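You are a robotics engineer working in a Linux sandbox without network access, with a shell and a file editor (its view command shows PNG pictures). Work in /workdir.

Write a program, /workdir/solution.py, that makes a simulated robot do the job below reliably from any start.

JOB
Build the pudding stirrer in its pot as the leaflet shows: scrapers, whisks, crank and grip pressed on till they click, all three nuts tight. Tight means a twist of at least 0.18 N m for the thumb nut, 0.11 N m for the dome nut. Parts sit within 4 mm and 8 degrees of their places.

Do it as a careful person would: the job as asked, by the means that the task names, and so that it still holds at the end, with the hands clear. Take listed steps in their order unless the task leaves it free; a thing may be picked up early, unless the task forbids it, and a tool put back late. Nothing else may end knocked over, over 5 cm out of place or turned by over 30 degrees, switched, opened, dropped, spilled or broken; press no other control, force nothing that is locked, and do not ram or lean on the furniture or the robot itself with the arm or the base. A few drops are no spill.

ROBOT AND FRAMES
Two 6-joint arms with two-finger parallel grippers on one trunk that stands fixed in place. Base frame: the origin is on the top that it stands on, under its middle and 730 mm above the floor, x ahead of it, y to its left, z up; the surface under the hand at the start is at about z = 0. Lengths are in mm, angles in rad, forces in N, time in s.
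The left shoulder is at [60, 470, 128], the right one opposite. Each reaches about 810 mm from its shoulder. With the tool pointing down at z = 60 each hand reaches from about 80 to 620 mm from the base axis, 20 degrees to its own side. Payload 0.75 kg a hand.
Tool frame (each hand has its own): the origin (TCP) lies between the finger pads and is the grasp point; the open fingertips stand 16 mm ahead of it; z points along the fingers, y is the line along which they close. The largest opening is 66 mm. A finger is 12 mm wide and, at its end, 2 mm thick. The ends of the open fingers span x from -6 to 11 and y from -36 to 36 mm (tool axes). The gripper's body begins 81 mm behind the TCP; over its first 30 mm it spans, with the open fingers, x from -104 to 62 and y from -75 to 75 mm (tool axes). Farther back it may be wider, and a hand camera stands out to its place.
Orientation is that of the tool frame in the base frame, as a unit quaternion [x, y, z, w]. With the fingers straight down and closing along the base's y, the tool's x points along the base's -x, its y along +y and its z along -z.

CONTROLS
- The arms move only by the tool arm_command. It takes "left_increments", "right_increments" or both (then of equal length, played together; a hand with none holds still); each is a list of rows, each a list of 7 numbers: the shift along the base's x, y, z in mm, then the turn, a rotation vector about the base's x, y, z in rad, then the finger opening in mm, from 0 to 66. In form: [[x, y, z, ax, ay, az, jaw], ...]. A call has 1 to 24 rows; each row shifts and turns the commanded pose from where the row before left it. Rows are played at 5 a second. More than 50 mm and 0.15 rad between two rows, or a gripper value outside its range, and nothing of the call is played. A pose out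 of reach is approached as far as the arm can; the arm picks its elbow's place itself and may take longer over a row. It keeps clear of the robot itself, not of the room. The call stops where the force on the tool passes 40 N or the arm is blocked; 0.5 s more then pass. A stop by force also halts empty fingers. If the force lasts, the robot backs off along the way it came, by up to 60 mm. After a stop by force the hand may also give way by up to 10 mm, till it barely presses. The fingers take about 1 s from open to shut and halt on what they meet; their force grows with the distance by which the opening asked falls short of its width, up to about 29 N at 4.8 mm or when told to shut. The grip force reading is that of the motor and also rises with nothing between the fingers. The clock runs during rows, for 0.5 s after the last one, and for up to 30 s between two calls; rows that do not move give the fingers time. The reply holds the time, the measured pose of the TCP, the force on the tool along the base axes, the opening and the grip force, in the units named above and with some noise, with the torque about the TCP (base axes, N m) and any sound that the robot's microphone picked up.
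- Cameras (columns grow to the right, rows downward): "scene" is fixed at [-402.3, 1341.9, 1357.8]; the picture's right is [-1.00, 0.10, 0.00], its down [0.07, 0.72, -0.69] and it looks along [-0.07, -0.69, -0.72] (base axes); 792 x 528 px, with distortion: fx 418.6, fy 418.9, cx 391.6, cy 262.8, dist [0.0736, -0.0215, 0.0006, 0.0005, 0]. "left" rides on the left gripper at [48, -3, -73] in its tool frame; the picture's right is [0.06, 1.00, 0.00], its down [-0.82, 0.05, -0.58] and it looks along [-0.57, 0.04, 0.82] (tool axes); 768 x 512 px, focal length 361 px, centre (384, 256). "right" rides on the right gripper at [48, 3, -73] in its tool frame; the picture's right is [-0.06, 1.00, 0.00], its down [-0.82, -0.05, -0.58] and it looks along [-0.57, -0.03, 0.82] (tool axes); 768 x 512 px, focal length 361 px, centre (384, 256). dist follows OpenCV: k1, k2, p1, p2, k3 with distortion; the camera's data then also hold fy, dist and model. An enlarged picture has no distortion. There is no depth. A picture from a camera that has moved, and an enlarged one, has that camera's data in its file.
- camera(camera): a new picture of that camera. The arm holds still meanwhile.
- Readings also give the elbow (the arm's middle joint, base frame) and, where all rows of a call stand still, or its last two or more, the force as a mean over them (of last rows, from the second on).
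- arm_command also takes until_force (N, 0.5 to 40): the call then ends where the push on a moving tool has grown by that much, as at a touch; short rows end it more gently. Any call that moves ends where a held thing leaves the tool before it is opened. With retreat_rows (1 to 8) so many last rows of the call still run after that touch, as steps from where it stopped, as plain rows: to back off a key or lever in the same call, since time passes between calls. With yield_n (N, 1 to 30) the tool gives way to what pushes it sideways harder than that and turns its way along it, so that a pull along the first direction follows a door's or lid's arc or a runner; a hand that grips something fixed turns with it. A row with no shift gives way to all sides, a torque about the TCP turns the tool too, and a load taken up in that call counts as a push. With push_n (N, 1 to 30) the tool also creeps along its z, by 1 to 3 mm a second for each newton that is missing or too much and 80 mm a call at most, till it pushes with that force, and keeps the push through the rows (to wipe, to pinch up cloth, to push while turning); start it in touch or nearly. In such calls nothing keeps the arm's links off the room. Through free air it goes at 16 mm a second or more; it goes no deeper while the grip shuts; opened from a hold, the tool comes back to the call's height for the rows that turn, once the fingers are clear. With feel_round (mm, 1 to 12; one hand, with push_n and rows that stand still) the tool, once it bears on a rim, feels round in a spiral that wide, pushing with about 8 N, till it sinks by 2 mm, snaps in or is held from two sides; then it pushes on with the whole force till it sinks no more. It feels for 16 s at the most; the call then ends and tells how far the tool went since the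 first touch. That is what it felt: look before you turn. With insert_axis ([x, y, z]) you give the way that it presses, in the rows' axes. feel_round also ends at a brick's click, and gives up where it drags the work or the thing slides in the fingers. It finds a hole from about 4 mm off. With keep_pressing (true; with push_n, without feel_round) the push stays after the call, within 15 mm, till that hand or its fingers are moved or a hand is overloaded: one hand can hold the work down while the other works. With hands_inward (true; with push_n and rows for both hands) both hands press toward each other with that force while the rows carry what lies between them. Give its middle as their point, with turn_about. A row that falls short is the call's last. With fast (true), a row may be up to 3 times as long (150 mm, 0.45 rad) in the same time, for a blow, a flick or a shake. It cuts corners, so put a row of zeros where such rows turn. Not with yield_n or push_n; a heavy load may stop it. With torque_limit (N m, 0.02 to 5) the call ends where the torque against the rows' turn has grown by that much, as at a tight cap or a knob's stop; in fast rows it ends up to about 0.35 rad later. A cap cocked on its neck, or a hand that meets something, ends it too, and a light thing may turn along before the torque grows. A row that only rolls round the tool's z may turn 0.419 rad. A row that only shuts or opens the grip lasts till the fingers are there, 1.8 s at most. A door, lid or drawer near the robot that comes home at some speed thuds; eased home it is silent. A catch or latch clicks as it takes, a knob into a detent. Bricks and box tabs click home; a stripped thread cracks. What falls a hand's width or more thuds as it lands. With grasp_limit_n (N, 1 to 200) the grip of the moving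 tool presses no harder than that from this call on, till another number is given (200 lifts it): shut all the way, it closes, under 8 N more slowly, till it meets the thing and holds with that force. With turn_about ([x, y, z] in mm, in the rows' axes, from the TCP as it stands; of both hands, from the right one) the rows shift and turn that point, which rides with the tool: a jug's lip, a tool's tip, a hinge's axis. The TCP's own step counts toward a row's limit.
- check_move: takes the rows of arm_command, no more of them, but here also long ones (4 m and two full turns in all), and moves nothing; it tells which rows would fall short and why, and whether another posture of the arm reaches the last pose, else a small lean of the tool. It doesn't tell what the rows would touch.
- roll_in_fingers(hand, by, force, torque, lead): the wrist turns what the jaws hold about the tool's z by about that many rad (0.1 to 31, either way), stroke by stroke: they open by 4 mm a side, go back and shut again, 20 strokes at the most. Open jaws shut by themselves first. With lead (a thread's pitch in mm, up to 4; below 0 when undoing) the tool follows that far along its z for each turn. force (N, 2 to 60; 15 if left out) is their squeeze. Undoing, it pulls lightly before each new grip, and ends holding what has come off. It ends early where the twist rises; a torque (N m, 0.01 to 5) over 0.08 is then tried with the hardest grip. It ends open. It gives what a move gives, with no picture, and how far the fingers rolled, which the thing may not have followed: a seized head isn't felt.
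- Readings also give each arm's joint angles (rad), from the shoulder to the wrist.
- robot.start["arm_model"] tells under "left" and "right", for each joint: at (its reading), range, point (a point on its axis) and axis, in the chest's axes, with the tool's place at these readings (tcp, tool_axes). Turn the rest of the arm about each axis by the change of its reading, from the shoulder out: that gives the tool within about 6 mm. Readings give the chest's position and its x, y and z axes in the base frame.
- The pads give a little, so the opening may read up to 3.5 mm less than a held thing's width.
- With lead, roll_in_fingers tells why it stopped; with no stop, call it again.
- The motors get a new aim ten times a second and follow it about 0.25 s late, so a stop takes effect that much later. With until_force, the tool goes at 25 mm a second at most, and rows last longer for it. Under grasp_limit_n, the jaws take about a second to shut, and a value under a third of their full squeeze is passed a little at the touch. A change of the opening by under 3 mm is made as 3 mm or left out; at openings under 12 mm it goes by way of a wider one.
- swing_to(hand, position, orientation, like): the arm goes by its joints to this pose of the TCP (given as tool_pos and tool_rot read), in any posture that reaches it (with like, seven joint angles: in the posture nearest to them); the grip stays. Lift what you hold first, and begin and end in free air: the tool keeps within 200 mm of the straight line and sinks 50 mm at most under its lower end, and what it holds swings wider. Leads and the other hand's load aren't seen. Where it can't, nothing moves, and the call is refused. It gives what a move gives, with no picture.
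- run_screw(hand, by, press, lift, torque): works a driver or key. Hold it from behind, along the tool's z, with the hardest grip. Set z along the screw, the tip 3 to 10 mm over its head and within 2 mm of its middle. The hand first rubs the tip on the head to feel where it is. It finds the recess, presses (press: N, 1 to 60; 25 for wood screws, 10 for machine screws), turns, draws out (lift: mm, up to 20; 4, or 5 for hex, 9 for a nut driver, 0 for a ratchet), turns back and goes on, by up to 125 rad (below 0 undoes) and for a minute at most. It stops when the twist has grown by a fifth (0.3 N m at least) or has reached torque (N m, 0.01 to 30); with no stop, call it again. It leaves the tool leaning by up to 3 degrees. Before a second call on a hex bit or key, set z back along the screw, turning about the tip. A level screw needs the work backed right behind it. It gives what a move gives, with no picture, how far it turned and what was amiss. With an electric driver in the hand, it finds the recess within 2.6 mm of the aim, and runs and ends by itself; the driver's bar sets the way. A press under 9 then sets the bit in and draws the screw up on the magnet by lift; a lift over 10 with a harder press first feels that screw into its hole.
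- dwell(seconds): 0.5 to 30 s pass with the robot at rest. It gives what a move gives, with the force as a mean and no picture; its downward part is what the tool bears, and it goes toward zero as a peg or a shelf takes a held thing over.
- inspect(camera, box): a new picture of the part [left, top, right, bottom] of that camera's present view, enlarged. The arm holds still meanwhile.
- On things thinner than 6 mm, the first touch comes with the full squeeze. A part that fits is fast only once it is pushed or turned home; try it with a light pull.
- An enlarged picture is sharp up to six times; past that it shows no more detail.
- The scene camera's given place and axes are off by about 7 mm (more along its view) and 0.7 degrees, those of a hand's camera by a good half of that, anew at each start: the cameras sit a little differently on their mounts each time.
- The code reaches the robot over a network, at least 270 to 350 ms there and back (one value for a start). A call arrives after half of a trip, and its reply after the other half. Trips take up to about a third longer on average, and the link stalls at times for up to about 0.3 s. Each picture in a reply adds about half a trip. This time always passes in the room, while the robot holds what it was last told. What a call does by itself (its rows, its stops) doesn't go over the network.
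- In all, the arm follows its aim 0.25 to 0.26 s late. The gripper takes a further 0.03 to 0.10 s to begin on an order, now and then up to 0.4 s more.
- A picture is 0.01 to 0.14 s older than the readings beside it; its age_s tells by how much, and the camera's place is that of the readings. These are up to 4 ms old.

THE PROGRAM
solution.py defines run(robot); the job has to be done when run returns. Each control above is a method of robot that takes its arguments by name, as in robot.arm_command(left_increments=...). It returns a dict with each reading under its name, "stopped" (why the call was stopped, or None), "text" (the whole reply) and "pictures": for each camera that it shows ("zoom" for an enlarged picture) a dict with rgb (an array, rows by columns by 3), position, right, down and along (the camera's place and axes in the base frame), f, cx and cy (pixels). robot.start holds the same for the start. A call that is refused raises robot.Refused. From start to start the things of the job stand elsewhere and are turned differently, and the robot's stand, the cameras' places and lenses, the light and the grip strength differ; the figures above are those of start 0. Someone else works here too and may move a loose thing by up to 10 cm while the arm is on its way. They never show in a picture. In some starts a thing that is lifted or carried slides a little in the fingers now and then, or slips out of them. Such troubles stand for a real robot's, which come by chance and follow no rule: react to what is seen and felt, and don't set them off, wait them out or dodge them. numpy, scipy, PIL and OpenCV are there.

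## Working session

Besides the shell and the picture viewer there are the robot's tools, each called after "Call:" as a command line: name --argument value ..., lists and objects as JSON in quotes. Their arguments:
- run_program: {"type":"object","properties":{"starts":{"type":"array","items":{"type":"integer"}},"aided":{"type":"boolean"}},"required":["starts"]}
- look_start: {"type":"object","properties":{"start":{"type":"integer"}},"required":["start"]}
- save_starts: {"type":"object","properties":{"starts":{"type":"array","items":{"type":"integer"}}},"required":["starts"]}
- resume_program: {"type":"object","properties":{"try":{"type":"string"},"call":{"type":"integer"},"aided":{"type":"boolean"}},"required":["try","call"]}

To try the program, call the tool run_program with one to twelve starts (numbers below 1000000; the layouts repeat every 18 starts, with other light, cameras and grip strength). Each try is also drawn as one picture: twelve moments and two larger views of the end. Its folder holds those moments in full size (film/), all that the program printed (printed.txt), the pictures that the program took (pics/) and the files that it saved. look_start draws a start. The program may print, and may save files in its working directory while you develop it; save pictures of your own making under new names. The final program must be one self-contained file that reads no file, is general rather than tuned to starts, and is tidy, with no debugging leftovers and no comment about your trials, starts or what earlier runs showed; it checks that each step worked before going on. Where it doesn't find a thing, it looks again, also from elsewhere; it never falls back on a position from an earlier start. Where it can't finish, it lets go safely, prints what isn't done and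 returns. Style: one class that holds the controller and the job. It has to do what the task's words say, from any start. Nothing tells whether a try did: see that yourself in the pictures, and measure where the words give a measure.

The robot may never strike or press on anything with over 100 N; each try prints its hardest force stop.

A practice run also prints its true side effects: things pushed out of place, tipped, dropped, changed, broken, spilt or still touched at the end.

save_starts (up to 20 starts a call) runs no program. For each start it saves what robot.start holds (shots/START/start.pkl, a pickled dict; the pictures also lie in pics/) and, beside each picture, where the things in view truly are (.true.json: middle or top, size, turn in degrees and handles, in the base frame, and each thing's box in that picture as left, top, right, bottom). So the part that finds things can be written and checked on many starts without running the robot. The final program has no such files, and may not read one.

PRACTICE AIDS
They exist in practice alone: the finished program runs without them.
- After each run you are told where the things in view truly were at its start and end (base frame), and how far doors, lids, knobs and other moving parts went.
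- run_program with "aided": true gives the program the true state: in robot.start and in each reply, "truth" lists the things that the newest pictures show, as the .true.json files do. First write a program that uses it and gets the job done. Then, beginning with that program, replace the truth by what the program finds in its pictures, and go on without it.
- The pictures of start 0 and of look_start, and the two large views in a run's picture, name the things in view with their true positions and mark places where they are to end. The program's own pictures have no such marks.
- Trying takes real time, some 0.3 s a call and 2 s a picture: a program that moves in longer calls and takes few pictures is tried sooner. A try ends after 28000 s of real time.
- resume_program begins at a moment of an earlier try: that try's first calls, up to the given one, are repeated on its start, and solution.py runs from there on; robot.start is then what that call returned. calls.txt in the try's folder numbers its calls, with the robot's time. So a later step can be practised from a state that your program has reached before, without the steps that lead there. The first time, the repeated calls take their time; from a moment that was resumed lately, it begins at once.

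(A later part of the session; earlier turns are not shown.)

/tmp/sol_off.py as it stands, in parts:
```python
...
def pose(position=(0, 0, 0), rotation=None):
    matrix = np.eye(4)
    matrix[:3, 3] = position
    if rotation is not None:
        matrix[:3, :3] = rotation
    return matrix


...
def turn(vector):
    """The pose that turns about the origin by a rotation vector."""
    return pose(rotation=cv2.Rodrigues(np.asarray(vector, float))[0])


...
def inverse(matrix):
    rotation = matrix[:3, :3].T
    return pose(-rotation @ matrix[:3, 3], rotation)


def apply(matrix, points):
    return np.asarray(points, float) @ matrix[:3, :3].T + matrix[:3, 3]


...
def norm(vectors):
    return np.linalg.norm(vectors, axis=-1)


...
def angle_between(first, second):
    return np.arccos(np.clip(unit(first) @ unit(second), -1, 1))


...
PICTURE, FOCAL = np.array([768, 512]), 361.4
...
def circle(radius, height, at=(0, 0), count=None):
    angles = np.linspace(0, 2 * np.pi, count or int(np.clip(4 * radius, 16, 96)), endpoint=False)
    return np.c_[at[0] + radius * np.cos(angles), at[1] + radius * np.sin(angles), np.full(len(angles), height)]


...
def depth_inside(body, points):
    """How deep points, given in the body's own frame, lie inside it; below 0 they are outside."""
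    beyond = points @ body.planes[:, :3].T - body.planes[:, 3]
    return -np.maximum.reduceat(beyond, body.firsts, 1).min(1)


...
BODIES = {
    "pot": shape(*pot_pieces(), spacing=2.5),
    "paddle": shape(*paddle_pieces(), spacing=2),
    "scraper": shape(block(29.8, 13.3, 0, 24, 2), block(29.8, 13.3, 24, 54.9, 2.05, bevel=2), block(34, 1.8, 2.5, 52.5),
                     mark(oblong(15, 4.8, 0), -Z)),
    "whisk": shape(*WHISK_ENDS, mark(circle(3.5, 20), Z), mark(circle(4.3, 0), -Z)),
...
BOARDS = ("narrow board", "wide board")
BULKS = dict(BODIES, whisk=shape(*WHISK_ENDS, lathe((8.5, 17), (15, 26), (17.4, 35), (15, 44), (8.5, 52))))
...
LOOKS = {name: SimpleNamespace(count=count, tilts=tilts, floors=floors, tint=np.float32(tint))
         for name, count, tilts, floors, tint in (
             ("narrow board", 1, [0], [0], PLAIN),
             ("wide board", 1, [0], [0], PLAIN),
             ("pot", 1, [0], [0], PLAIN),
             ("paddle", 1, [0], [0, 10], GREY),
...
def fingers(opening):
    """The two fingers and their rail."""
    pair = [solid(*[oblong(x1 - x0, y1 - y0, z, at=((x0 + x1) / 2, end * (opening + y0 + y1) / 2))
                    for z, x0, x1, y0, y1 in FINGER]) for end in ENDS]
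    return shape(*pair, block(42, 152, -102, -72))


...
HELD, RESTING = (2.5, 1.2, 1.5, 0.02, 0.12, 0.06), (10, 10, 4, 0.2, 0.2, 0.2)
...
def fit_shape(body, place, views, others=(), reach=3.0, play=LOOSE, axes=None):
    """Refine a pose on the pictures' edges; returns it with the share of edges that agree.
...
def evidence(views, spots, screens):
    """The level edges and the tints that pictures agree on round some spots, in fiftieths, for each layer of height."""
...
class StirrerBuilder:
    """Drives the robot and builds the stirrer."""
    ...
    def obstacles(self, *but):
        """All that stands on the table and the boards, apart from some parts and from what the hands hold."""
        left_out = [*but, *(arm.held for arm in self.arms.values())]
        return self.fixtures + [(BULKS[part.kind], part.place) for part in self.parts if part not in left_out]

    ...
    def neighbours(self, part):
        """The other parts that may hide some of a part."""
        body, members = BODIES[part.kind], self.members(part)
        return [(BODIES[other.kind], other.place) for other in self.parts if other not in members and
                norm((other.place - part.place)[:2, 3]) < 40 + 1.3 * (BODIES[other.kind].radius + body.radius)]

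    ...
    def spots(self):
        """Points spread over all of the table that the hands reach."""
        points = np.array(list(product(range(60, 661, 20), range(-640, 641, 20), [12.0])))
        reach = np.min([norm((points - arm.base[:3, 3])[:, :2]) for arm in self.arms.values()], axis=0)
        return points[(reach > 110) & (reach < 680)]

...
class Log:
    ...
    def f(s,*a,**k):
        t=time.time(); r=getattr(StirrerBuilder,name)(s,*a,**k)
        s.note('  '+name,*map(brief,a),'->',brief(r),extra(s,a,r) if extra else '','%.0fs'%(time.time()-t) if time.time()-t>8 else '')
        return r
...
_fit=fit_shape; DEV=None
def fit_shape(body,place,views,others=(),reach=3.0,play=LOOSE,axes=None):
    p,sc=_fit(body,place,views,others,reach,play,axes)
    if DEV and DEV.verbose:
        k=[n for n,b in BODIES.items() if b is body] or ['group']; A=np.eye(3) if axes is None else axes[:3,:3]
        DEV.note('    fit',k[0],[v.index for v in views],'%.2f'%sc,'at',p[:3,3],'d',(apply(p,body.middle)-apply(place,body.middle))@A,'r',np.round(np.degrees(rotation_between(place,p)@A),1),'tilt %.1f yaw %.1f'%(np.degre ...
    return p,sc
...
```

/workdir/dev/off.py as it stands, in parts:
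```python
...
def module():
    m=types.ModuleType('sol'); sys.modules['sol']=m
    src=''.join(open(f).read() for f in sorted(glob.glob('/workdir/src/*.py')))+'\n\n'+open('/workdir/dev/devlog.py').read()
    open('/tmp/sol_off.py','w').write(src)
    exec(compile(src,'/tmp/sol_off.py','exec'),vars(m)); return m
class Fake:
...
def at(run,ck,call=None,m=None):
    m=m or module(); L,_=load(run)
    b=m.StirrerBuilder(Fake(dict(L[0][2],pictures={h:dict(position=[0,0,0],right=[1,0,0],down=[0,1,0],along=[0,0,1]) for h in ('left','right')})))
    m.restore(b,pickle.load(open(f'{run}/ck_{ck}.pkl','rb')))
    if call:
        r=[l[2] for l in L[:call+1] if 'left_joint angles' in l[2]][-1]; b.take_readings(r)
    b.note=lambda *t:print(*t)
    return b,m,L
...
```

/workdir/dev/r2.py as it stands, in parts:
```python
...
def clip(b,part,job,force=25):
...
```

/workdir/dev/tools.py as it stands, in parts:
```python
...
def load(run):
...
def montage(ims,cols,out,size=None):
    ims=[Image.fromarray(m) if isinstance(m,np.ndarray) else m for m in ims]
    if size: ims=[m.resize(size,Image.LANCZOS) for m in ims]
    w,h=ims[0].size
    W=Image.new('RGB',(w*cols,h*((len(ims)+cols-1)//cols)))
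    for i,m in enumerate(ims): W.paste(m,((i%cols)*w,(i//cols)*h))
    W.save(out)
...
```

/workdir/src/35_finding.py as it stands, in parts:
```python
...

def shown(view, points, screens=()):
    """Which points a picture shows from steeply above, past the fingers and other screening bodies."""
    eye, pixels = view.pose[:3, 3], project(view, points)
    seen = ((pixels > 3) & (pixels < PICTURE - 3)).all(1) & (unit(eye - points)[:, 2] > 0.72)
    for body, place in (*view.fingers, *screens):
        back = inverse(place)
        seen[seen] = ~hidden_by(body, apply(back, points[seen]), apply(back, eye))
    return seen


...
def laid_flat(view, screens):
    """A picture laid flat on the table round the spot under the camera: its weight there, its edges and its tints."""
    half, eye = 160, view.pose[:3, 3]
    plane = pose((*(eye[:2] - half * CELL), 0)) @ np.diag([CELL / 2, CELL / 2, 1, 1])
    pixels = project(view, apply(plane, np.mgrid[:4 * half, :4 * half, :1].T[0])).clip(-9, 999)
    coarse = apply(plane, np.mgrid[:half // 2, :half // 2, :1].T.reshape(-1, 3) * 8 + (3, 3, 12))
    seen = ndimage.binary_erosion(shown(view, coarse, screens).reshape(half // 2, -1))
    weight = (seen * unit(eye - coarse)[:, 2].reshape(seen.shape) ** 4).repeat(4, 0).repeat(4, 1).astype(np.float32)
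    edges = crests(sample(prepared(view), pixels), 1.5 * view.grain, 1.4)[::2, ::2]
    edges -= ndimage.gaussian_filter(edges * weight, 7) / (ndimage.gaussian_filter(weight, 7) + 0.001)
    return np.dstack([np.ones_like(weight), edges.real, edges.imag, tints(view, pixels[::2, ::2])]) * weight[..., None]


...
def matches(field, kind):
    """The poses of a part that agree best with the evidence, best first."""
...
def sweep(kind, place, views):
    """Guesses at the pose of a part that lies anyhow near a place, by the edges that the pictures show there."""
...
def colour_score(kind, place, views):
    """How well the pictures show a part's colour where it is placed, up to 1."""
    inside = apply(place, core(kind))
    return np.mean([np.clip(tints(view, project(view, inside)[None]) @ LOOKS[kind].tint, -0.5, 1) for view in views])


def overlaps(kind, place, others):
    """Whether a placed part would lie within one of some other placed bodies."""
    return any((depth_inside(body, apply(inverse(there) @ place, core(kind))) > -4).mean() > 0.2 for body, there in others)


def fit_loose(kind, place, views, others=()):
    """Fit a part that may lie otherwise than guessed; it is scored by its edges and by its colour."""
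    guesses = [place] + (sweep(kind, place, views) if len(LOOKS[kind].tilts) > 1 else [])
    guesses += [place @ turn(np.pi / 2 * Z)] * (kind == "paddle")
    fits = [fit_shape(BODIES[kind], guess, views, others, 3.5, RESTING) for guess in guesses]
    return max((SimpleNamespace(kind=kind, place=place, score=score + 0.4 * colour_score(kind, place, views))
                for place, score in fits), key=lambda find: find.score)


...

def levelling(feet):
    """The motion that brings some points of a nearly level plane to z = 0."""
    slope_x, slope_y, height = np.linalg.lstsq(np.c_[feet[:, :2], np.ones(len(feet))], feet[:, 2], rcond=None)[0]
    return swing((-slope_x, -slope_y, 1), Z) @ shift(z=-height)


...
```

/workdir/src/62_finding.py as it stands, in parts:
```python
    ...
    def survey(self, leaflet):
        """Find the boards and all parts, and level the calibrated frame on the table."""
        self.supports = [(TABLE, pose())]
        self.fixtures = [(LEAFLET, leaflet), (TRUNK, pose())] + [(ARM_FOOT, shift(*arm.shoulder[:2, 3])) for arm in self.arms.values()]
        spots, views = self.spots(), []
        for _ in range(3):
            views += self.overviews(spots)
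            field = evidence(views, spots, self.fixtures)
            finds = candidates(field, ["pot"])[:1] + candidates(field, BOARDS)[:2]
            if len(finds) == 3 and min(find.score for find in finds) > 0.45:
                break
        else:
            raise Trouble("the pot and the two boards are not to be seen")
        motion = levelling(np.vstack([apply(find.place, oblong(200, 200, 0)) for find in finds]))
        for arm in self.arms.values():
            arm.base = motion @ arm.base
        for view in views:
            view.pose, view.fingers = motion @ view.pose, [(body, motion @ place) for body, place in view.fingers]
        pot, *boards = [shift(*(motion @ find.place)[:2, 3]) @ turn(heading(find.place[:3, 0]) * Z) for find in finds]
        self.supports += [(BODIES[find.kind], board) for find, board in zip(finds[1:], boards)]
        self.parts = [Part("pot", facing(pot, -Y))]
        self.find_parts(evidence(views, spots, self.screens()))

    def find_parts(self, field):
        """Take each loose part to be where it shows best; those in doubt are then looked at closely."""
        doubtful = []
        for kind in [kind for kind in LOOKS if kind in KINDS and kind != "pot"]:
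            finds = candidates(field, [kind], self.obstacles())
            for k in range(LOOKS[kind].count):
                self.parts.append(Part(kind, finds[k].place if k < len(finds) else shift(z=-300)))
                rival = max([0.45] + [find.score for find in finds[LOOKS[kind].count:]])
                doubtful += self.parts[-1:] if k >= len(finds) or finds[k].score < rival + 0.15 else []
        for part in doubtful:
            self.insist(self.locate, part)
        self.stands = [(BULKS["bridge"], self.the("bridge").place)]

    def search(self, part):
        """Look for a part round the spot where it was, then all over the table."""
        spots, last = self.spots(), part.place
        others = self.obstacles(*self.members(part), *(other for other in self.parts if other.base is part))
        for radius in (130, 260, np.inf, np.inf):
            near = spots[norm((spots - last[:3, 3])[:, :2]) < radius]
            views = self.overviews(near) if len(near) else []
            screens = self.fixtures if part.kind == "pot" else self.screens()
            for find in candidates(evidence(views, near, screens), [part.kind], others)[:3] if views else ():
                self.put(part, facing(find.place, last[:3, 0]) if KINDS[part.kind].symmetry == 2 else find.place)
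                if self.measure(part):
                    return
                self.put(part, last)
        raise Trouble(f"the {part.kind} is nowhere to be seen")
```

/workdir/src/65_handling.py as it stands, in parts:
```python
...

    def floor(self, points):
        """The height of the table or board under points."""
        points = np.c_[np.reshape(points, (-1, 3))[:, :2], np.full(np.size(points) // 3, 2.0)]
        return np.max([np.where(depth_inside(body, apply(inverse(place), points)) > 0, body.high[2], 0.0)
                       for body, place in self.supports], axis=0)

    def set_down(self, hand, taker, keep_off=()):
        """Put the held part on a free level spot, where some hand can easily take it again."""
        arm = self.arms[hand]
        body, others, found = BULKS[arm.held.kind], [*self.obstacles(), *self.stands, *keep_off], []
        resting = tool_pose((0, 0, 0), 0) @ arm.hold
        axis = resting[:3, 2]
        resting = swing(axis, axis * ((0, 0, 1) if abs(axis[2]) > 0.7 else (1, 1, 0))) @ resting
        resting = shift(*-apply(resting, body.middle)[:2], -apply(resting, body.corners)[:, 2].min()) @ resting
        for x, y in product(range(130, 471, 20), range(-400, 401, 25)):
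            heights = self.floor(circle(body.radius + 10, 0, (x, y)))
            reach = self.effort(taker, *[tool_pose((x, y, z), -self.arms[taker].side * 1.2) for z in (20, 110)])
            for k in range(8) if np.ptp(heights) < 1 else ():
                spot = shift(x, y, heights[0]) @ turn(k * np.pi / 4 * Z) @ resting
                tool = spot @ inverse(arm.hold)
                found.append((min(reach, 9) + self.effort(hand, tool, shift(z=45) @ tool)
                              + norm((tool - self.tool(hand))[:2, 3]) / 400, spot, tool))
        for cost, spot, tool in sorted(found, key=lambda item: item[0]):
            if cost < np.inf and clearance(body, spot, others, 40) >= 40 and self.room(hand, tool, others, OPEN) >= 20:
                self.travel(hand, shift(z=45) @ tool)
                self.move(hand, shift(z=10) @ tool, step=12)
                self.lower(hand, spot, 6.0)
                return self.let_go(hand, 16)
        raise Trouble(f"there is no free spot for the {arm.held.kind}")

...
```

View /workdir/pics/w1.png

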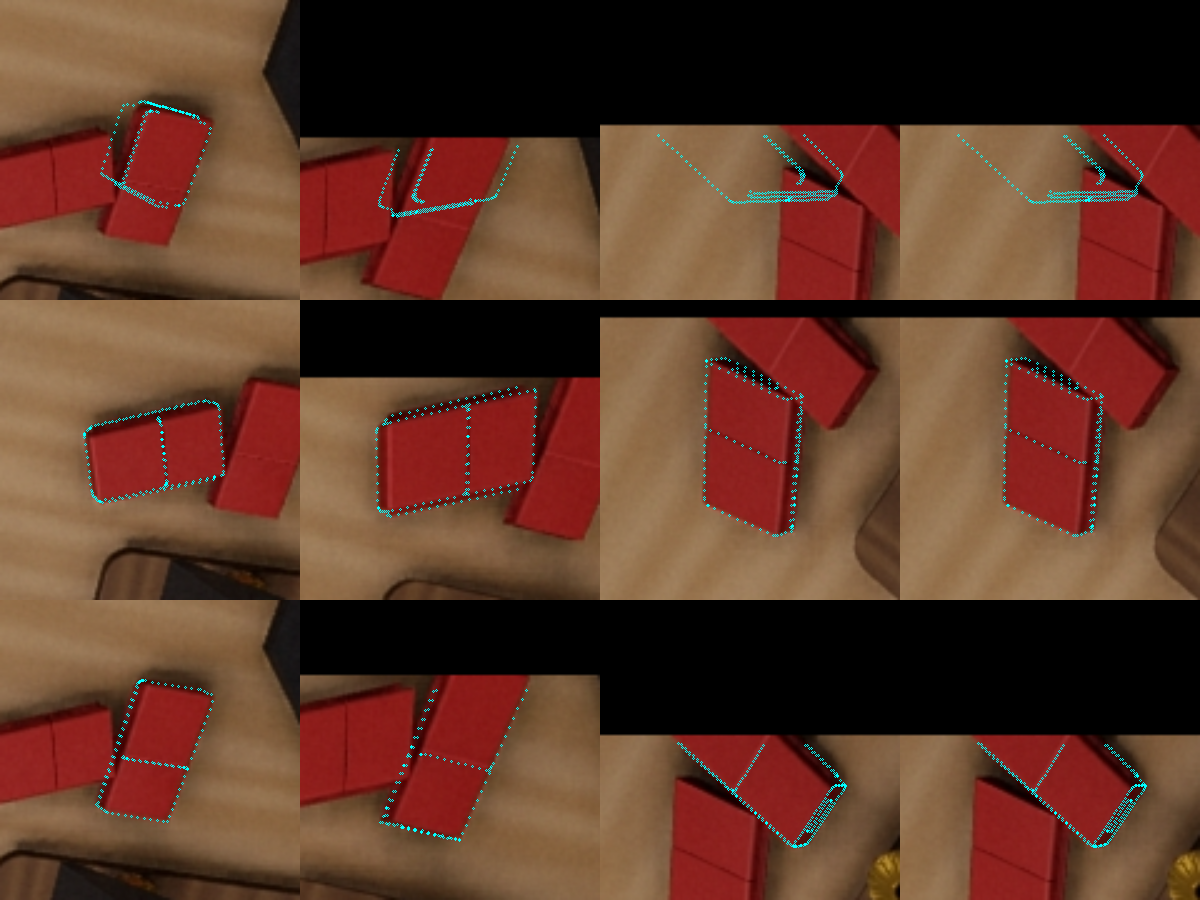

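```bash
cd /workdir && python3 - <<'E'
p='src/35_finding.py'; s=open(p).read()
s=s.replace("seen = ((pixels > 3) & (pixels < PICTURE - 3)).all(1) & (unit","seen = ((pixels > margin) & (pixels < PICTURE - margin)).all(1) & (unit").replace("def shown(view, points, screens=()):","def shown(view, points, screens, margin=25):").replace("shown(view, coarse, screens)","shown(view, coarse, screens, 3)")
a=s.index('def fit_loose('); b=s.index('def levelling(')
s=s[:a]+'''def floor(supports, points):
    """The height of the table or board under each of some points."""
    points = points * (1, 1, 0) + 2 * Z
    return np.max([np.where(depth_inside(body, apply(inverse(place), points)) > 0, body.high[2], 0.0)
                   for body, place in supports], axis=0)


def fit_loose(kind, place, views, supports, others=()):
    """Fit a part that may lie otherwise than guessed; it is scored by its edges, its colour and how it is borne."""
    guesses = [place] + (sweep(kind, place, views) if len(LOOKS[kind].tilts) > 1 else [])
    guesses += [place @ turn(np.pi / 2 * Z)] * (kind == "paddle")
    finds = []
    for place, score in (fit_shape(BODIES[kind], guess, views, others, 3.5, RESTING) for guess in guesses):
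        points = apply(place, BULKS[kind].hull)
        afloat = abs((points[:, 2] - floor(supports, points)).min()) - (12 if kind == "bridge" else 4)
        score += 0.4 * colour_score(kind, place, views) - np.clip(0.04 * afloat, 0, 0.2)
        finds.append(SimpleNamespace(kind=kind, place=place, score=score))
    return max(finds, key=lambda find: find.score)


def candidates(field, kinds, supports, others=()):
    """Where parts of some kinds may lie, apart from each other and from some placed bodies; best first."""
    finds, kept = [], []
    for kind in kinds:
        places = [place for place in matches(field, kind) if not overlaps(kind, place, others)]
        for place in places[:9 if len(LOOKS[kind].tilts) > 1 else 4]:
            middle = apply(place, BODIES[kind].middle)
            views = sorted((view for view in field.views if shown(view, middle[None], field.screens)[0]),
                           key=lambda view: norm(view.pose[:3, 3] - middle))[:8 if kind in BOARDS else 4]
            finds += [fit_loose(kind, place, views, supports)] if views else []
    for find in sorted(finds, key=lambda find: -find.score):
        if not overlaps(find.kind, find.place, [*others, *((BULKS[each.kind], each.place) for each in kept)]):
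            kept.append(find)
    return kept


'''+s[b:]
open(p,'w').write(s)
p='src/62_finding.py'; s=open(p).read()
s=s.replace('candidates(field, ["pot"])[:1] + candidates(field, BOARDS)[:2]','candidates(field, ["pot"], self.supports)[:1] + candidates(field, BOARDS, self.supports)[:2]').replace("candidates(field, [kind], self.obstacles())","candidates(field, [kind], self.supports, self.obstacles())").replace("[part.kind], others)[:3]","[part.kind], self.supports, others)[:3]")
open(p,'w').write(s)
p='src/65_handling.py'; s=open(p).read()
a=s.index('    def floor(self'); b=s.index('    def set_down')
s=s[:a]+s[b:]; s=s.replace("self.floor(circle(","floor(self.supports, circle(")
open(p,'w').write(s)
E
cat > /tmp/g.py <<'E'
import sys,time,re; sys.path.insert(0,'/workdir/dev')
from off import *
m=module(); m.fit_shape=m._fit
for run in sys.argv[1:]:
    b,_,L=at(run,'s0',m=m); V=views(run); out=[]
    for v in V: v.fingers=[(m.fingers(w),T) for w,T in v.grips]
    E={t:np.array(eval(T)) for t,T in re.findall(r'EMPTY (\S+) (.*)',open(run+'/out.txt').read())}
    for tag in [f'p{k}' for k in range(15)]+list(E):
        p=b.parts[int(tag[1:].split('_')[0])]; W=[v for v in V if v.tag==tag]; body=m.BODIES[p.kind]; O=b.neighbours(p); P=E.get(tag,p.place)
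        p1,s1=m._fit(body,P,W,O,5.); f=m.fit_loose(p.kind,P,W,b.supports,O); p2,s2=m._fit(body,f.place,W,O,2.)
        d=lambda a,c:m.norm(m.apply(a,body.middle)-m.apply(c,body.middle)); an=lambda a,c:np.degrees(m.angle_between(a[:3,2],c[:3,2]))
        out.append('%s%s%s %.0f/%.0f/%.0f'%('E%.0f>%.0f '%(d(P,p.place),d(p2,p.place)) if tag in E else '',p.kind[:4],'' if len(W)==3 else '(%d)'%len(W),100*s1,100*s2,100*f.score)+(' !%.0fmm,%.0f'%(d(p1,p2),an(p1,p2)) if tag not in E and (d(p1,p2)>1 or an(p1,p2)>3) else '')+(' s%.0f'%an(P,p2) if tag not in E and an(P,p2)>20 else ''))
    print(run[-1],'; '.join(out),flush=True)
E
export OPENBLAS_NUM_THREADS=1; echo runs/037_start{0,1,2,3,7,8} | xargs -n3 -P2 python3 /tmp/g.py
```

```text
3 pot 60/60/40; padd 59/59/80; brid 85/85/85; lid 60/60/60; lid 66/66/66; cran 73/73/97; scra 64/64/80; scra 65/62/77; thum 66/66/101; thum 65/65/100; bush 82/82/111; dome 67/65/96; whis 74/75/114; whis 68/68/104; grip 63/62/81; E77>78 scra 18/22/22; E77>72 thum 27/20/18; E69>68 whis 14/15/14; E51>51 scra 11/24/19; E50>51 whis 13/12/11
0 pot 48/48/28; padd 61/60/74; brid 84/84/84; lid 69/68/68; lid 65/65/65; cran 82/82/105; scra 66/67/77; scra 76/76/93; thum 69/72/104; thum 68/69/103; bush 57/87/104 !10mm,180 s177; dome 82/82/120; whis 74/74/110; whis 69/69/105; grip 77/77/110; E77>90 scra 19/27/22; E77>86 thum 19/23/24; E69>72 whis 17/18/16; E51>50 scra 24/28/32; E50>43 whis 11/16/19
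7 pot 66/66/46; padd 52/52/66; brid 87/87/87; lid 70/70/70; lid 68/67/68; cran 77/77/97; scra 81/81/95; scra 84/85/93; thum 71/70/106; thum 72/73/109; bush 86/86/111; dome 80/79/118; whis 73/73/111; whis 75/75/110; grip 72/72/91; E77>91 scra 11/32/28; E77>78 thum 17/22/20; E69>67 whis 8/10/9; E51>59 scra 17/18/19; E50>46 whis 13/20/22
1 pot 66/66/46; padd 55/55/74; brid 87/87/87; lid 79/79/79; lid 66/66/66; cran 83/83/104; scra 63/62/81; scra 48/74/88 !1mm,178 s179; thum 70/68/104; thum 72/72/111; bush 88/88/109; dome 80/80/121; whis 71/70/107; whis 71/72/108; grip 73/73/98; E77>92 scra 12/13/12; E77>78 thum 11/11/12; E69>69 whis 13/11/14; E51>41 scra 14/17/16; E50>42 whis 12/14/15
8 pot 50/50/30; padd 54/54/74; brid 79/79/79; lid 61/61/61; lid 57/57/57; cran 74/74/97; scra 56/56/73; scra 56/56/72; thum 56/58/90; thum 63/63/99; bush 84/84/104; dome 80/80/111; whis 32/61/99 !2mm,178 s178; whis 25/62/95 !8mm,157 s161; grip 73/73/107; E77>77 scra 9/10/10; E77>74 thum 12/17/18; E69>76 whis 14/14/16; E51>39 scra 11/17/16; E50>36 whis 13/13/14
2 pot 61/61/41; padd 46/46/61; brid 86/86/86; lid 61/61/61; lid 60/60/60; cran 77/77/94; scra 80/79/94; scra 77/78/93; thum 70/73/103; thum 65/67/99; bush 87/87/109; dome 80/79/116; whis 80/79/116; whis 69/69/107; grip 74/74/105; E77>64 scra 12/16/13; E77>67 thum 26/30/27; E69>68 whis 11/12/12; E51>49 scra 11/14/13; E50>58 whis 11/12/15
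```

Call:
run_program --starts '[0,1,2,3,5,6]' --aided true

```text
start 0: the program ran to its end; ended at 3230 s after 1451 calls; force stops 0; side effects: none; picture: runs/038_start0/film.png
truly, at the start (base frame, mm): stirring pot middle [405.0, 119.0, 52.0], turned -88.0 degrees; stirrer paddle middle [435.0, 390.0, 71.0], turned -45.0 degrees; half lid middle [424.0, -177.0, 22.0], turned 0.0 degrees; half lid middle [494.0, -340.0, 21.0], turned 131.0 degrees; wooden bridge middle [370.0, -92.0, 24.0], turned 0.0 degrees; shaft bush middle [314.0, -388.0, 11.0], turned -147.0 degrees; pot scraper middle [240.0, 444.0, 17.0], turned -31.0 degrees; whisk cage middle [330.0, 410.0, 41.0], turned -90.0 degrees; thumb nut middle [330.0, 330.0, 17.0], turned -90.0 degrees; pot scraper middle [227.0, 253.0, 7.0], turned -103.0 degrees; whisk cage middle [295.0, 540.0, 27.0], turned -5.0 degrees; thumb nut middle [248.0, 306.0, 17.0], turned -25.0 degrees; stirrer crank middle [299.0, -190.0, 27.0], turned -90.0 degrees; dome nut middle [181.0, -313.0, 10.0], turned 26.0 degrees; wooden grip middle [379.0, -319.0, 22.0], turned 104.0 degrees; bridge board middle [369.0, -192.0, 9.0], turned -90.0 degrees
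truly, at the end (base frame, mm): stirring pot middle [170.0, 26.0, 52.0], turned -92.0 degrees; stirrer paddle middle [172.0, 27.0, 66.0], turned -98.0 degrees; half lid middle [223.0, 23.0, 86.0], turned -91.0 degrees; half lid middle [117.0, 29.0, 86.0], turned 88.0 degrees; wooden bridge middle [170.0, 27.0, 86.0], turned 88.0 degrees; shaft bush middle [171.0, 27.0, 92.0], turned 98.0 degrees; pot scraper middle [164.0, -33.0, 38.0], turned 83.0 degrees; whisk cage middle [126.0, 33.0, 41.0], turned -93.0 degrees; thumb nut middle [167.0, -78.0, 99.0], turned -28.0 degrees; pot scraper middle [180.0, 86.0, 38.0], turned 82.0 degrees; whisk cage middle [217.0, 21.0, 41.0], turned 13.0 degrees; stirrer crank middle [168.0, -1.0, 119.0], turned -98.0 degrees; dome nut middle [172.0, 27.0, 127.0], turned -8.0 degrees; wooden grip middle [164.0, -32.0, 132.0], turned -93.0 degrees; paddle board middle [365.0, 410.0, 5.0], turned -90.0 degrees; bridge board middle [369.0, -192.0, 9.0], turned -90.0 degrees

start 1: the program ran to its end; ended at 2946 s after 1317 calls; force stops 0; side effects: none; picture: runs/038_start1/film.png
truly, at the start (base frame, mm): stirring pot middle [365.0, 115.0, 52.0], turned -90.0 degrees; stirrer paddle middle [435.0, 390.0, 71.0], turned -45.0 degrees; half lid middle [414.0, -162.0, 22.0], turned 1.0 degrees; half lid middle [449.0, -313.0, 22.0], turned -82.0 degrees; wooden bridge middle [357.0, -78.0, 24.0], turned 1.0 degrees; shaft bush middle [279.0, -368.0, 11.0], turned -145.0 degrees; pot scraper middle [252.0, 476.0, 17.0], turned -36.0 degrees; whisk cage middle [330.0, 410.0, 41.0], turned -90.0 degrees; thumb nut middle [291.0, 342.0, 17.0], turned 35.0 degrees; pot scraper middle [283.0, 299.0, 17.0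], turned 156.0 degrees; whisk cage middle [324.0, 563.0, 17.0], turned 31.0 degrees; thumb nut middle [160.0, 261.0, 7.0], turned -101.0 degrees; stirrer crank middle [289.0, -178.0, 27.0], turned -89.0 degrees; dome nut middle [169.0, -296.0, 10.0], turned 179.0 degrees; wooden grip middle [631.0, -236.0, 12.0], turned -21.0 degrees; bridge board middle [359.0, -178.0, 9.0], turned -89.0 degrees
truly, at the end (base frame, mm): stirring pot middle [172.0, 49.0, 52.0], turned -90.0 degrees; stirrer paddle middle [172.0, 50.0, 66.0], turned -88.0 degrees; half lid middle [225.0, 48.0, 86.0], turned -91.0 degrees; half lid middle [121.0, 52.0, 86.0], turned 89.0 degrees; wooden bridge middle [173.0, 49.0, 86.0], turned 90.0 degrees; shaft bush middle [172.0, 50.0, 92.0], turned 25.0 degrees; thumb nut middle [171.0, -55.0, 99.0], turned -163.0 degrees; stirrer crank middle [173.0, 22.0, 119.0], turned -87.0 degrees; dome nut middle [172.0, 50.0, 127.0], turned 61.0 degrees; wooden grip middle [175.0, -9.0, 132.0], turned 61.0 degrees; paddle board middle [364.0, 410.0, 5.0], turned -90.0 degrees; bridge board middle [359.0, -178.0, 9.0], turned -89.0 degrees

start 2: the program ran to its end; ended at 1180 s after 519 calls; force stops 1, the hardest at 40 N; side effects: st whisk1 is still touched; picture: runs/038_start2/film.png
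truly, at the start (base frame, mm): stirring pot middle [365.0, -85.0, 52.0], turned -90.0 degrees; stirrer paddle middle [435.0, 190.0, 71.0], turned -45.0 degrees; half lid middle [420.0, -374.0, 22.0], turned 0.0 degrees; half lid middle [489.0, -479.0, 22.0], turned -174.0 degrees; wooden bridge middle [365.0, -290.0, 24.0], turned 0.0 degrees; shaft bush middle [360.0, -556.0, 11.0], turned -142.0 degrees; pot scraper middle [357.0, 384.0, 7.0], turned 65.0 degrees; whisk cage middle [330.0, 210.0, 41.0], turned -90.0 degrees; thumb nut middle [330.0, 130.0, 17.0], turned -90.0 degrees; pot scraper middle [226.0, 55.0, 12.0], turned 161.0 degrees; whisk cage middle [151.0, 116.0, 17.0], turned -34.0 degrees; stirrer crank middle [295.0, -388.0, 27.0], turned -90.0 degrees; dome nut middle [440.0, -560.0, 10.0], turned 76.0 degrees; wooden grip middle [243.0, -498.0, 23.0], turned 119.0 degrees; bridge board middle [365.0, -390.0, 9.0], turned -90.0 degrees; paddle board middle [365.0, 210.0, 5.0], turned -90.0 degrees
truly, at the end (base frame, mm): stirring pot middle [228.0, 65.0, 60.0], turned -113.0 degrees; stirrer paddle middle [226.0, 60.0, 74.0], turned -126.0 degrees; half lid middle [420.0, -374.0, 22.0], turned 0.0 degrees; half lid middle [489.0, -479.0, 22.0], turned -174.0 degrees; wooden bridge middle [365.0, -290.0, 24.0], turned 0.0 degrees; shaft bush middle [360.0, -556.0, 11.0], turned -142.0 degrees; pot scraper middle [191.0, 15.0, 41.0], turned 55.0 degrees; thumb nut middle [330.0, 130.0, 17.0], turned -90.0 degrees; pot scraper middle [261.0, 112.0, 51.0], turned 54.0 degrees; whisk cage middle [283.0, 394.0, 279.0], turned -176.0 degrees; thumb nut middle [191.0, 315.0, 7.0], turned -173.0 degrees; stirrer crank middle [295.0, -388.0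, 27.0], turned -90.0 degrees; dome nut middle [440.0, -560.0, 10.0], turned 76.0 degrees; wooden grip middle [243.0, -498.0, 23.0], turned 119.0 degrees; bridge board middle [365.0, -390.0, 9.0], turned -90.0 degrees; paddle board middle [365.0, 210.0, 5.0], turned -90.0 degrees

start 3: the program ran to its end; ended at 2720 s after 1216 calls; force stops 0; side effects: none; picture: runs/038_start3/film.png
truly, at the start (base frame, mm): stirring pot middle [365.0, -35.0, 52.0], turned -90.0 degrees; stirrer paddle middle [435.0, 240.0, 71.0], turned -45.0 degrees; half lid middle [420.0, -324.0, 22.0], turned 0.0 degrees; half lid middle [420.0, -422.0, 22.0], turned 0.0 degrees; wooden bridge middle [365.0, -240.0, 24.0], turned 0.0 degrees; shaft bush middle [335.0, -528.0, 11.0], turned -107.0 degrees; pot scraper middle [493.0, 58.0, 7.0], turned 112.0 degrees; whisk cage middle [330.0, 260.0, 41.0], turned -90.0 degrees; thumb nut middle [330.0, 180.0, 17.0], turned -90.0 degrees; pot scraper middle [342.0, 400.0, 14.0], turned 167.0 degrees; whisk cage middle [175.0, 172.0, 17.0], turned -147.0 degrees; thumb nut middle [313.0, 438.0, 7.0], turned -9.0 degrees; stirrer crank middle [295.0, -338.0, 27.0], turned -90.0 degrees; dome nut middle [253.0, -287.0, 20.0], turned 145.0 degrees; wooden grip middle [420.0, -490.0, 18.0], turned -46.0 degrees; paddle board middle [365.0, 260.0, 5.0], turned -90.0 degrees
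truly, at the end (base frame, mm): stirring pot middle [214.0, -15.0, 52.0], turned -91.0 degrees; stirrer paddle middle [214.0, -14.0, 66.0], turned -89.0 degrees; half lid middle [268.0, -17.0, 86.0], turned -91.0 degrees; half lid middle [162.0, -15.0, 86.0], turned 88.0 degrees; wooden bridge middle [215.0, -15.0, 86.0], turned 89.0 degrees; shaft bush middle [214.0, -14.0, 92.0], turned 34.0 degrees; pot scraper middle [213.0, 46.0, 38.0], turned -89.0 degrees; whisk cage middle [168.0, -14.0, 41.0], turned -41.0 degrees; thumb nut middle [216.0, 89.0, 99.0], turned -155.0 degrees; pot scraper middle [215.0, -74.0, 38.0], turned 91.0 degrees; whisk cage middle [260.0, -13.0, 41.0], turned 7.0 degrees; thumb nut middle [212.0, -119.0, 99.0], turned 113.0 degrees; stirrer crank middle [215.0, -42.0, 119.0], turned -89.0 degrees; dome nut middle [214.0, -14.0, 127.0], turned 175.0 degrees; wooden grip middle [215.0, -73.0, 132.0], turned -106.0 degrees; bridge board middle [365.0, -340.0, 9.0], turned -90.0 degrees

start 5: the program crashed; ended at 317 s after 156 calls; force stops 0; side effects: none; picture: runs/038_start5/film.png
truly, at the start (base frame, mm): stirring pot middle [371.0, -86.0, 52.0], turned -90.0 degrees; stirrer paddle middle [435.0, 190.0, 71.0], turned -45.0 degrees; half lid middle [420.0, -374.0, 22.0], turned 0.0 degrees; half lid middle [477.0, -554.0, 19.0], turned -14.0 degrees; wooden bridge middle [365.0, -290.0, 24.0], turned 0.0 degrees; shaft bush middle [355.0, -471.0, 21.0], turned 11.0 degrees; pot scraper middle [245.0, 211.0, 17.0], turned 42.0 degrees; whisk cage middle [330.0, 210.0, 41.0], turned -90.0 degrees; thumb nut middle [330.0, 130.0, 17.0], turned -90.0 degrees; pot scraper middle [227.0, 92.0, 17.0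], turned -44.0 degrees; whisk cage middle [264.0, 372.0, 16.0], turned 169.0 degrees; thumb nut middle [486.0, -67.0, 7.0], turned -3.0 degrees; stirrer crank middle [295.0, -388.0, 27.0], turned -90.0 degrees; dome nut middle [329.0, -559.0, 10.0], turned -76.0 degrees; wooden grip middle [294.0, -568.0, 12.0], turned -86.0 degrees; bridge board middle [365.0, -390.0, 9.0], turned -90.0 degrees
truly, at the end (base frame, mm): stirring pot middle [371.0, -86.0, 52.0], turned -90.0 degrees; stirrer paddle middle [435.0, 190.0, 71.0], turned -45.0 degrees; half lid middle [420.0, -374.0, 22.0], turned 0.0 degrees; half lid middle [477.0, -554.0, 19.0], turned -14.0 degrees; wooden bridge middle [365.0, -290.0, 24.0], turned 0.0 degrees; shaft bush middle [355.0, -471.0, 21.0], turned 11.0 degrees; pot scraper middle [245.0, 211.0, 17.0], turned 42.0 degrees; whisk cage middle [330.0, 210.0, 41.0], turned -90.0 degrees; thumb nut middle [330.0, 130.0, 17.0], turned -90.0 degrees; pot scraper middle [227.0, 92.0, 17.0], turned -44.0 degrees; whisk cage middle [264.0, 372.0, 16.0], turned 169.0 degrees; thumb nut middle [486.0, -67.0, 7.0], turned -3.0 degrees; stirrer crank middle [295.0, -388.0, 27.0], turned -90.0 degrees; dome nut middle [329.0, -559.0, 10.0], turned -76.0 degrees; wooden grip middle [294.0, -568.0, 12.0], turned -86.0 degrees; paddle board middle [365.0, 210.0, 5.0], turned -90.0 degrees
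Traceback (most recent call last):
  File "solution.py", line 2134, in run
    run_steps(start(robot))
              ~~~~~^^^^^^^
  File "solution.py", line 2115, in start
    plane=b.calibrate(); b.dump_cal(); b.robot.tag='full'; b.verbose=False; t=time.time(); b.survey(plane); b.verbose=True; b.robot.tag=''; b.step=0
                                                                                           ~~~~~~~~^^^^^^^
  File "solution.py", line 1364, in survey
    raise Trouble("the pot and the two boards are not to be seen")
<run_path>.Trouble: the pot and the two boards are not to be seen

start 6: the program crashed; ended at 364 s after 162 calls; force stops 0; side effects: none; picture: runs/038_start6/film.png
truly, at the start (base frame, mm): stirring pot middle [389.0, -81.0, 52.0], turned -90.0 degrees; stirrer paddle middle [435.0, 190.0, 71.0], turned -45.0 degrees; half lid middle [411.0, -369.0, 22.0], turned 2.0 degrees; half lid middle [441.0, -508.0, 22.0], turned -147.0 degrees; wooden bridge middle [353.0, -286.0, 24.0], turned 2.0 degrees; shaft bush middle [320.0, -582.0, 11.0], turned 157.0 degrees; pot scraper middle [318.0, 350.0, 13.0], turned 90.0 degrees; whisk cage middle [330.0, 210.0, 41.0], turned -90.0 degrees; thumb nut middle [330.0, 130.0, 17.0], turned -90.0 degrees; pot scraper middle [230.0, 125.0, 17.0], turned -44.0 degrees; thumb nut middle [259.0, 339.0, 17.0], turned 56.0 degrees; stirrer crank middle [286.0, -387.0, 27.0], turned -88.0 degrees; dome nut middle [187.0, -309.0, 15.0], turned 140.0 degrees; wooden grip middle [275.0, -548.0, 12.0], turned -60.0 degrees; paddle board middle [365.0, 210.0, 5.0], turned -90.0 degrees; stirrer leaflet middle [637.0, -85.0, 133.0], turned -90.0 degrees
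truly, at the end (base frame, mm): stirring pot middle [389.0, -81.0, 52.0], turned -90.0 degrees; stirrer paddle middle [435.0, 190.0, 71.0], turned -45.0 degrees; half lid middle [411.0, -369.0, 22.0], turned 2.0 degrees; half lid middle [441.0, -508.0, 22.0], turned -147.0 degrees; wooden bridge middle [353.0, -286.0, 24.0], turned 2.0 degrees; shaft bush middle [320.0, -582.0, 11.0], turned 157.0 degrees; pot scraper middle [318.0, 350.0, 13.0], turned 90.0 degrees; whisk cage middle [330.0, 210.0, 41.0], turned -90.0 degrees; thumb nut middle [330.0, 130.0, 17.0], turned -90.0 degrees; pot scraper middle [230.0, 125.0, 17.0], turned -44.0 degrees; whisk cage middle [259.0, 285.0, 27.0], turned -24.0 degrees; thumb nut middle [259.0, 339.0, 17.0], turned 56.0 degrees; stirrer crank middle [286.0, -387.0, 27.0], turned -88.0 degrees; dome nut middle [187.0, -309.0, 15.0], turned 140.0 degrees; wooden grip middle [275.0, -548.0, 12.0], turned -60.0 degrees; paddle board middle [365.0, 210.0, 5.0], turned -90.0 degrees
Traceback (most recent call last):
  File "solution.py", line 2134, in run
    run_steps(start(robot))
              ~~~~~^^^^^^^
  File "solution.py", line 2115, in start
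    plane=b.calibrate(); b.dump_cal(); b.robot.tag='full'; b.verbose=False; t=time.time(); b.survey(plane); b.verbose=True; b.robot.tag=''; b.step=0
                                                                                           ~~~~~~~~^^^^^^^
  File "solution.py", line 1364, in survey
    raise Trouble("the pot and the two boards are not to be seen")
<run_path>.Trouble: the pot and the two boards are not to be seen
```

```bash
cd /workdir; cat > dev/sumrun.sh <<'E'
#!/bin/bash
for r in "$@"; do echo "## $r"; grep -E "TROUBLE|=== STEP|^\[.*done|search|Trouble|Error" $r/out.txt | awk '/=== STEP/{printf "%s%s:%s ", "", $5,$6; s=$1; next} /done .*real/{sub(/\[/,"",$1); sub(/\[/,"",s); printf "(%d) ", $1-s; next} {printf "\n   %s\n", substr($0,1,230)}'; echo; done
E
chmod +x dev/sumrun.sh; dev/sumrun.sh runs/038_start{0,1,2,3}; grep done runs/038_start0/out.txt | tail -1
cat > /tmp/h.py <<'E'
import sys,time; sys.path.insert(0,'/workdir/dev')
from off import *
m=module(); m.fit_shape=m._fit
for run in sys.argv[1:]:
    L,_=load(run); V=[v for v in views(run) if v.tag=='full'][:15]
    for v in V: v.fingers=[(m.fingers(w),T) for w,T in v.grips]
    b=m.StirrerBuilder(Fake(dict(L[0][2],pictures={h:dict(position=[0,0,0],right=[1,0,0],down=[0,1,0],along=[0,0,1]) for h in ('left','right')})))
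    F=m.evidence(V,b.spots(),[]); S=[(m.TABLE,m.pose())]
    for K in (['pot'],m.BOARDS): print([(f.kind[:3],f.place[:3,3].round().tolist(),round(float(f.score),2)) for f in m.candidates(F,K,S)[:4]])
    montage([v.rgb for v in V[:12]],4,f'pics/w{run[-1]}.png',(384,256))
E
python3 /tmp/h.py runs/038_start5 runs/038_start6
```

```text
## runs/038_start0
0:pot (25) 1:paddle 
   [208 494s]   search paddle -> None  

   [238 554s] TROUBLE the paddle does not sit right ['put_on']

   [261 606s] TROUBLE the left hand finds no free way to [173.  22. 204.] ['put_on', 'slide_on', 'hover', 'arrive', 'travel']
(126) 2:scraper (58) 3:scraper (82) 4:whisk (59) 5:whisk (47) 6:bridge (43) 7:bush (68) 8:thumb (152) 9:thumb (161) 10:lid (63) 11:lid (48) 12:crank (72) 13:dome (162) 14:grip (57) 15:crank's (66) 
## runs/038_start1
0:pot (25) 1:paddle (38) 2:scraper (60) 3:scraper (87) 4:whisk (57) 5:whisk (42) 6:bridge 
   [463 1018s] TROUBLE the bridge has slipped out of the fingers ['put_on', 'slide_on', 'hover', 'arrive', 'travel', 'play', 'order']

   [494 1096s]   search bridge -> None  
(87) 7:bush (55) 8:thumb (148) 9:thumb (163) 10:lid (61) 11:lid (45) 12:crank (71) 13:dome (149) 14:grip (60) 15:crank's (36) 
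## runs/038_start2
0:pot (86) 1:paddle 
   [237 550s] TROUBLE the paddle does not sit right ['put_on']

   [260 602s] TROUBLE the right hand finds no free way to [197. -14. 206.] ['put_on', 'slide_on', 'hover', 'arrive', 'travel']
(122) 2:scraper (63) 3:scraper (53) 4:whisk 
   [435 945s] TROUBLE the left hand finds no free way to [149. 117.  66.] ['put_on', 'fetch', 'pick', 'arrive', 'travel']

   [453 996s] TROUBLE the left hand finds no free way to [150. 118.  66.] ['put_on', 'fetch', 'pick', 'arrive', 'travel']

   [471 1047s] TROUBLE the left hand finds no free way to [149. 116.  66.] ['put_on', 'fetch', 'pick', 'arrive', 'travel']

   [490 1105s] TROUBLE stopped in row 20 (left hand): the force on the tool passed its limit at 40 N (the readings are from after the stop); the commanded pose is now the measured one ['put_on', 'fetch', 'pick', 'arrive', 'travel', '

   [515 1168s] TROUBLE the left hand finds no free way to [360.   0. 190.] ['put_on', 'fetch', 'hand_over', 'travel']
step();:b.step=k+1; 
       raise Trouble("it went wrong too often")

   <run_path>.Trouble: it went wrong too often

## runs/038_start3
0:pot (22) 1:paddle (45) 2:scraper (53) 3:scraper (63) 4:whisk (55) 5:whisk (39) 6:bridge (35) 7:bush 
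   [479 1063s]   search bush -> None  

   [479 1063s] TROUBLE the bush has been moved ['put_on', 'fetch', 'pick', 'arrive']
(91) 8:thumb (152) 9:thumb (162) 10:lid (54) 11:lid (36) 12:crank (58) 13:dome (155) 14:grip (54) 15:crank's (14) 
[1448 3221s] done 70s real, cpu 121
[('pot', [374.0, -84.0, 0.0], 0.37), ('pot', [295.0, 179.0, -0.0], 0.07), ('pot', [107.0, 447.0, 0.0], -0.02), ('pot', [409.0, -415.0, -7.0], -0.06)]
[('nar', [371.0, 212.0, -1.0], 0.83), ('wid', [371.0, -388.0, 0.0], 0.74)]
[('pot', [391.0, -85.0, 1.0], 0.32), ('pot', [289.0, -180.0, -0.0], 0.0)]
[('wid', [355.0, -389.0, -2.0], 0.62), ('nar', [369.0, 206.0, 0.0], 0.61), ('wid', [383.0, -108.0, -1.0], 0.15)]
```

```bash
cd /workdir && sed -i 's/points = apply(place, BULKS\[kind\].hull)/points = apply(place, BULKS[kind].corners)/' src/35_finding.py && sed -i 's/for find in finds) > 0.45:/for find in finds) > LIKELY:/' src/62_finding.py && awk '/STEP 1 /,/STEP 2 /' runs/038_start0/out.txt | cut -c1-190 | head -50
```

```text
[184 440s] === STEP 1 paddle
[190 452s]     fit pot [80, 81, 82] 0.61 at [172.18  25.07   0.93] d [-0.58 -0.62 -0.11] r [-0.3 -0.5 -0.1] tilt 0.3 yaw -91.2
[196 468s]     fit paddle [83, 84, 85] 0.10 at [435.93 388.94   9.59] d [ 2.12  0.97 -1.16] r [-0.6 -0.9 -0. ] tilt 1.4 yaw 135.0
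[196 468s]     fit paddle [83, 84, 85] 0.11 at [435.13 389.81   9.33] d [ 0.06 -0.39 -0.13] r [ 0.2 -0.2 -0.1] tilt 0.8 yaw -135.8
[208 494s]     fit paddle [89, 90, 91] 0.58 at [413.67 434.97   9.59] d [-0.37  0.9  -0.7 ] r [ 0.1  0.3 -0.1] tilt 0.3 yaw 134.7
[208 494s]     fit paddle [89, 90, 91] 0.58 at [413.7  434.97   9.51] d [ 0.01  0.   -0.03] r [-0.  0. -0.] tilt 0.3 yaw 134.7
[208 494s]   search paddle -> None  
[208 494s]   choose_grasp paddle . -> (left,T[418.5 433.8 105.6],29.79) lean 0 
[210 499s]     fit paddle [92] 0.52 at [413.73 434.8    9.61] d [ 0.04 -0.3   0.01] r [ 0.1 -0.  -0. ] tilt 0.3 yaw -45.4
[212 503s]   settle left T[418.5 433.8 105.6] [ 4.5  0.  11. ] -> 0.46  
[213 505s]   take_hold left paddle -> None w 9.0 span 9.8 
[215 507s]     fit paddle [93] 0.59 at [412.9  435.41  55.48] d [ 0.16  0.03 -0.62] r [-0.4 -0.2 -0.1] tilt 0.5 yaw -45.3
[215 507s]   fetch paddle . -> (left,T[0. 0. 4.5]) lean 0 
[217 513s]     fit pot [94] 0.81 at [172.11  25.1    1.13] d [-0.27  0.08  0.2 ] r [-0.1 -0.2 -0.2] tilt 0.5 yaw -91.4
[218 513s]     fit paddle [95] 0.35 at [172.7   29.01 107.48] d [ 1.89 -0.11  1.46] r [ 0.2  2.  -3.7] tilt 2.1 yaw -87.6
[218 513s]     fit paddle [95] 0.43 at [172.15  29.57 108.35] d [ 2.06 -0.2   0.61] r [ 0.2  2.5 -4.4] tilt 2.7 yaw -86.9
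[218 513s]     fit paddle [95] 0.42 at [172.27  29.42 107.75] d [-1.82 -0.27  1.71] r [-0.3 -9.6 -4.4] tilt 2.0 yaw -86.9
[218 513s]     fit paddle [95] 0.22 at [184.53  12.59 110.04] d [-0.1   0.99  0.34] r [-0.8  0.6 -1.8] tilt 10.9 yaw -90.1
[218 513s]     fit paddle [95] 0.44 at [172.54  30.03 102.75] d [ 1.59 -0.14  1.25] r [-0.2  3.1 -4.5] tilt 3.4 yaw -86.8
[218 513s]     fit paddle [95] 0.27 at [170.53  32.24 103.81] d [-1.21 -0.18  0.8 ] r [ 0.3 -7.1 -1.7] tilt 4.5 yaw -89.7
[218 513s]     fit paddle [95] 0.20 at [184.61  11.24 105.11] d [-0.07  0.42  0.51] r [-0.7 -0.6 -1.7] tilt 12.1 yaw -90.3
[218 513s]     fit paddle [95] 0.51 at [172.91  28.75  97.84] d [ 1.4  -0.01  1.1 ] r [ 0.2  2.1 -4.7] tilt 2.3 yaw -86.6
[218 513s]     fit paddle [95] 0.20 at [170.18  33.82  99.95] d [-2.01 -0.08 -0.11] r [ 0.5 -4.9  1.7] tilt 6.7 yaw -93.2
[218 513s]     fit paddle [95] 0.29 at [187.53  15.05 100.58] d [ 0.84  2.47 -0.04] r [-2.1  0.2 -5.9] tilt 11.7 yaw -86.2
[222 521s]   settle left T[173.9 21.9 194.2] [  8.66   0.05 105.52] -> 0.31  
[223 521s]     fit paddle [96] 0.51 at [171.28  25.18  85.89] d [-0.43 -0.04  0.58] r [ 0.2  0.  -0.3] tilt 0.2 yaw -90.9
[224 527s]   lower left T[172.2 25.1  5.4] -> -0.90 [-0.4   3.07 -0.9 ] [] 
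[232 541s]     fit paddle [97, 98, 99] 0.53 at [171.43  28.7    4.09] d [-0.21  0.18 -0.43] r [0.3 0.1 0. ] tilt 0.2 yaw -91.2
[232 541s]     fit paddle [97, 98, 99] 0.53 at [171.44  28.71   4.12] d [ 0.03  0.02 -0.01] r [-0.  0.  0.] tilt 0.2 yaw -91.2
[232 541s]   sits_right paddle T[172.2 25.1  5.4] 3.00 -> False [-3.6  -0.82 -1.31] 
[238 554s]     fit pot [100, 101, 102] 0.57 at [172.45  24.72   0.8 ] d [-0.04 -0.34 -0.13] r [-0.  -0.3 -0.1] tilt 0.5 yaw -91.3
[238 554s]   sits_right paddle T[172.4 24.7  5.3] 3.00 -> False [-3.94 -1.08 -1.18] 
[238 554s] TROUBLE the paddle does not sit right ['put_on']
[241 561s]   draw_back -> None  
[247 576s]     fit pot [103, 104, 105] 0.60 at [172.21  24.95   1.1 ] d [0.07 0.28 0.31] r [-0.1  0.3  0.1] tilt 0.4 yaw -91.2
[254 593s]     fit paddle [106, 107, 108] 0.56 at [171.83  28.1    4.08] d [ 0.31 -0.45 -0.01] r [-0.1 -0.1 -0.1] tilt 0.0 yaw -91.3
[254 593s]     fit paddle [106, 107, 108] 0.56 at [171.83  28.1    4.06] d [ 0.   -0.   -0.01] r [-0.  0. -0.] tilt 0.0 yaw -91.3
[254 593s]   choose_grasp paddle . -> (left,T[172.9 23.7 100.1],29.80) lean 0 
[256 599s]     fit paddle [109] 0.62 at [170.9   28.05   4.44] d [-0.68 -0.19  0.36] r [0.1 0.2 0. ] tilt 0.3 yaw -91.2
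[258 603s]   settle left T[172.9 23.7 100.1] [ 4.5  0.  11. ] -> 0.47  
[259 604s]   take_hold left paddle -> None w 9.0 span 9.8 
[261 606s]     fit paddle [110] 0.56 at [171.38  27.75  48.83] d [-0.27 -0.05 -0.14] r [ 0.3  0.  -0.3] tilt 0.8 yaw -90.8
[261 606s]   fetch paddle . -> (left,T[0. 0. 4.5]) lean 0 
[261 606s] TROUBLE the left hand finds no free way to [173.  22. 204.] ['put_on', 'slide_on', 'hover', 'arrive', 'travel']
[266 618s]   lower left T[330. 125.  0.] 6.00 -> -0.71 [-1.16  2.69 -0.71] ['stopped in row 2 (left hand): the force on the tool changed by as much as w'] 
[268 621s]   set_down left left -> None  
[269 624s]   draw_back -> None  
[275 639s]     fit pot [111, 112, 113] 0.64 at [172.16  25.24   1.2 ] d [-0.09  0.13  0.1 ] r [ 0.2 -0.  -0. ] tilt 0.2 yaw -91.2
[282 657s]     fit paddle [114, 115, 116] 0.52 at [328.25 127.02  -1.54] d [-0.69 -0.   -0.82] r [-0.6 -0.1 -0.2] tilt 0.1 yaw -104.8
[282 657s]     fit paddle [114, 115, 116] 0.52 at [328.24 127.03  -1.53] d [ 0.   -0.01 -0.  ] r [-0.  0.  0.] tilt 0.1 yaw -104.8
```

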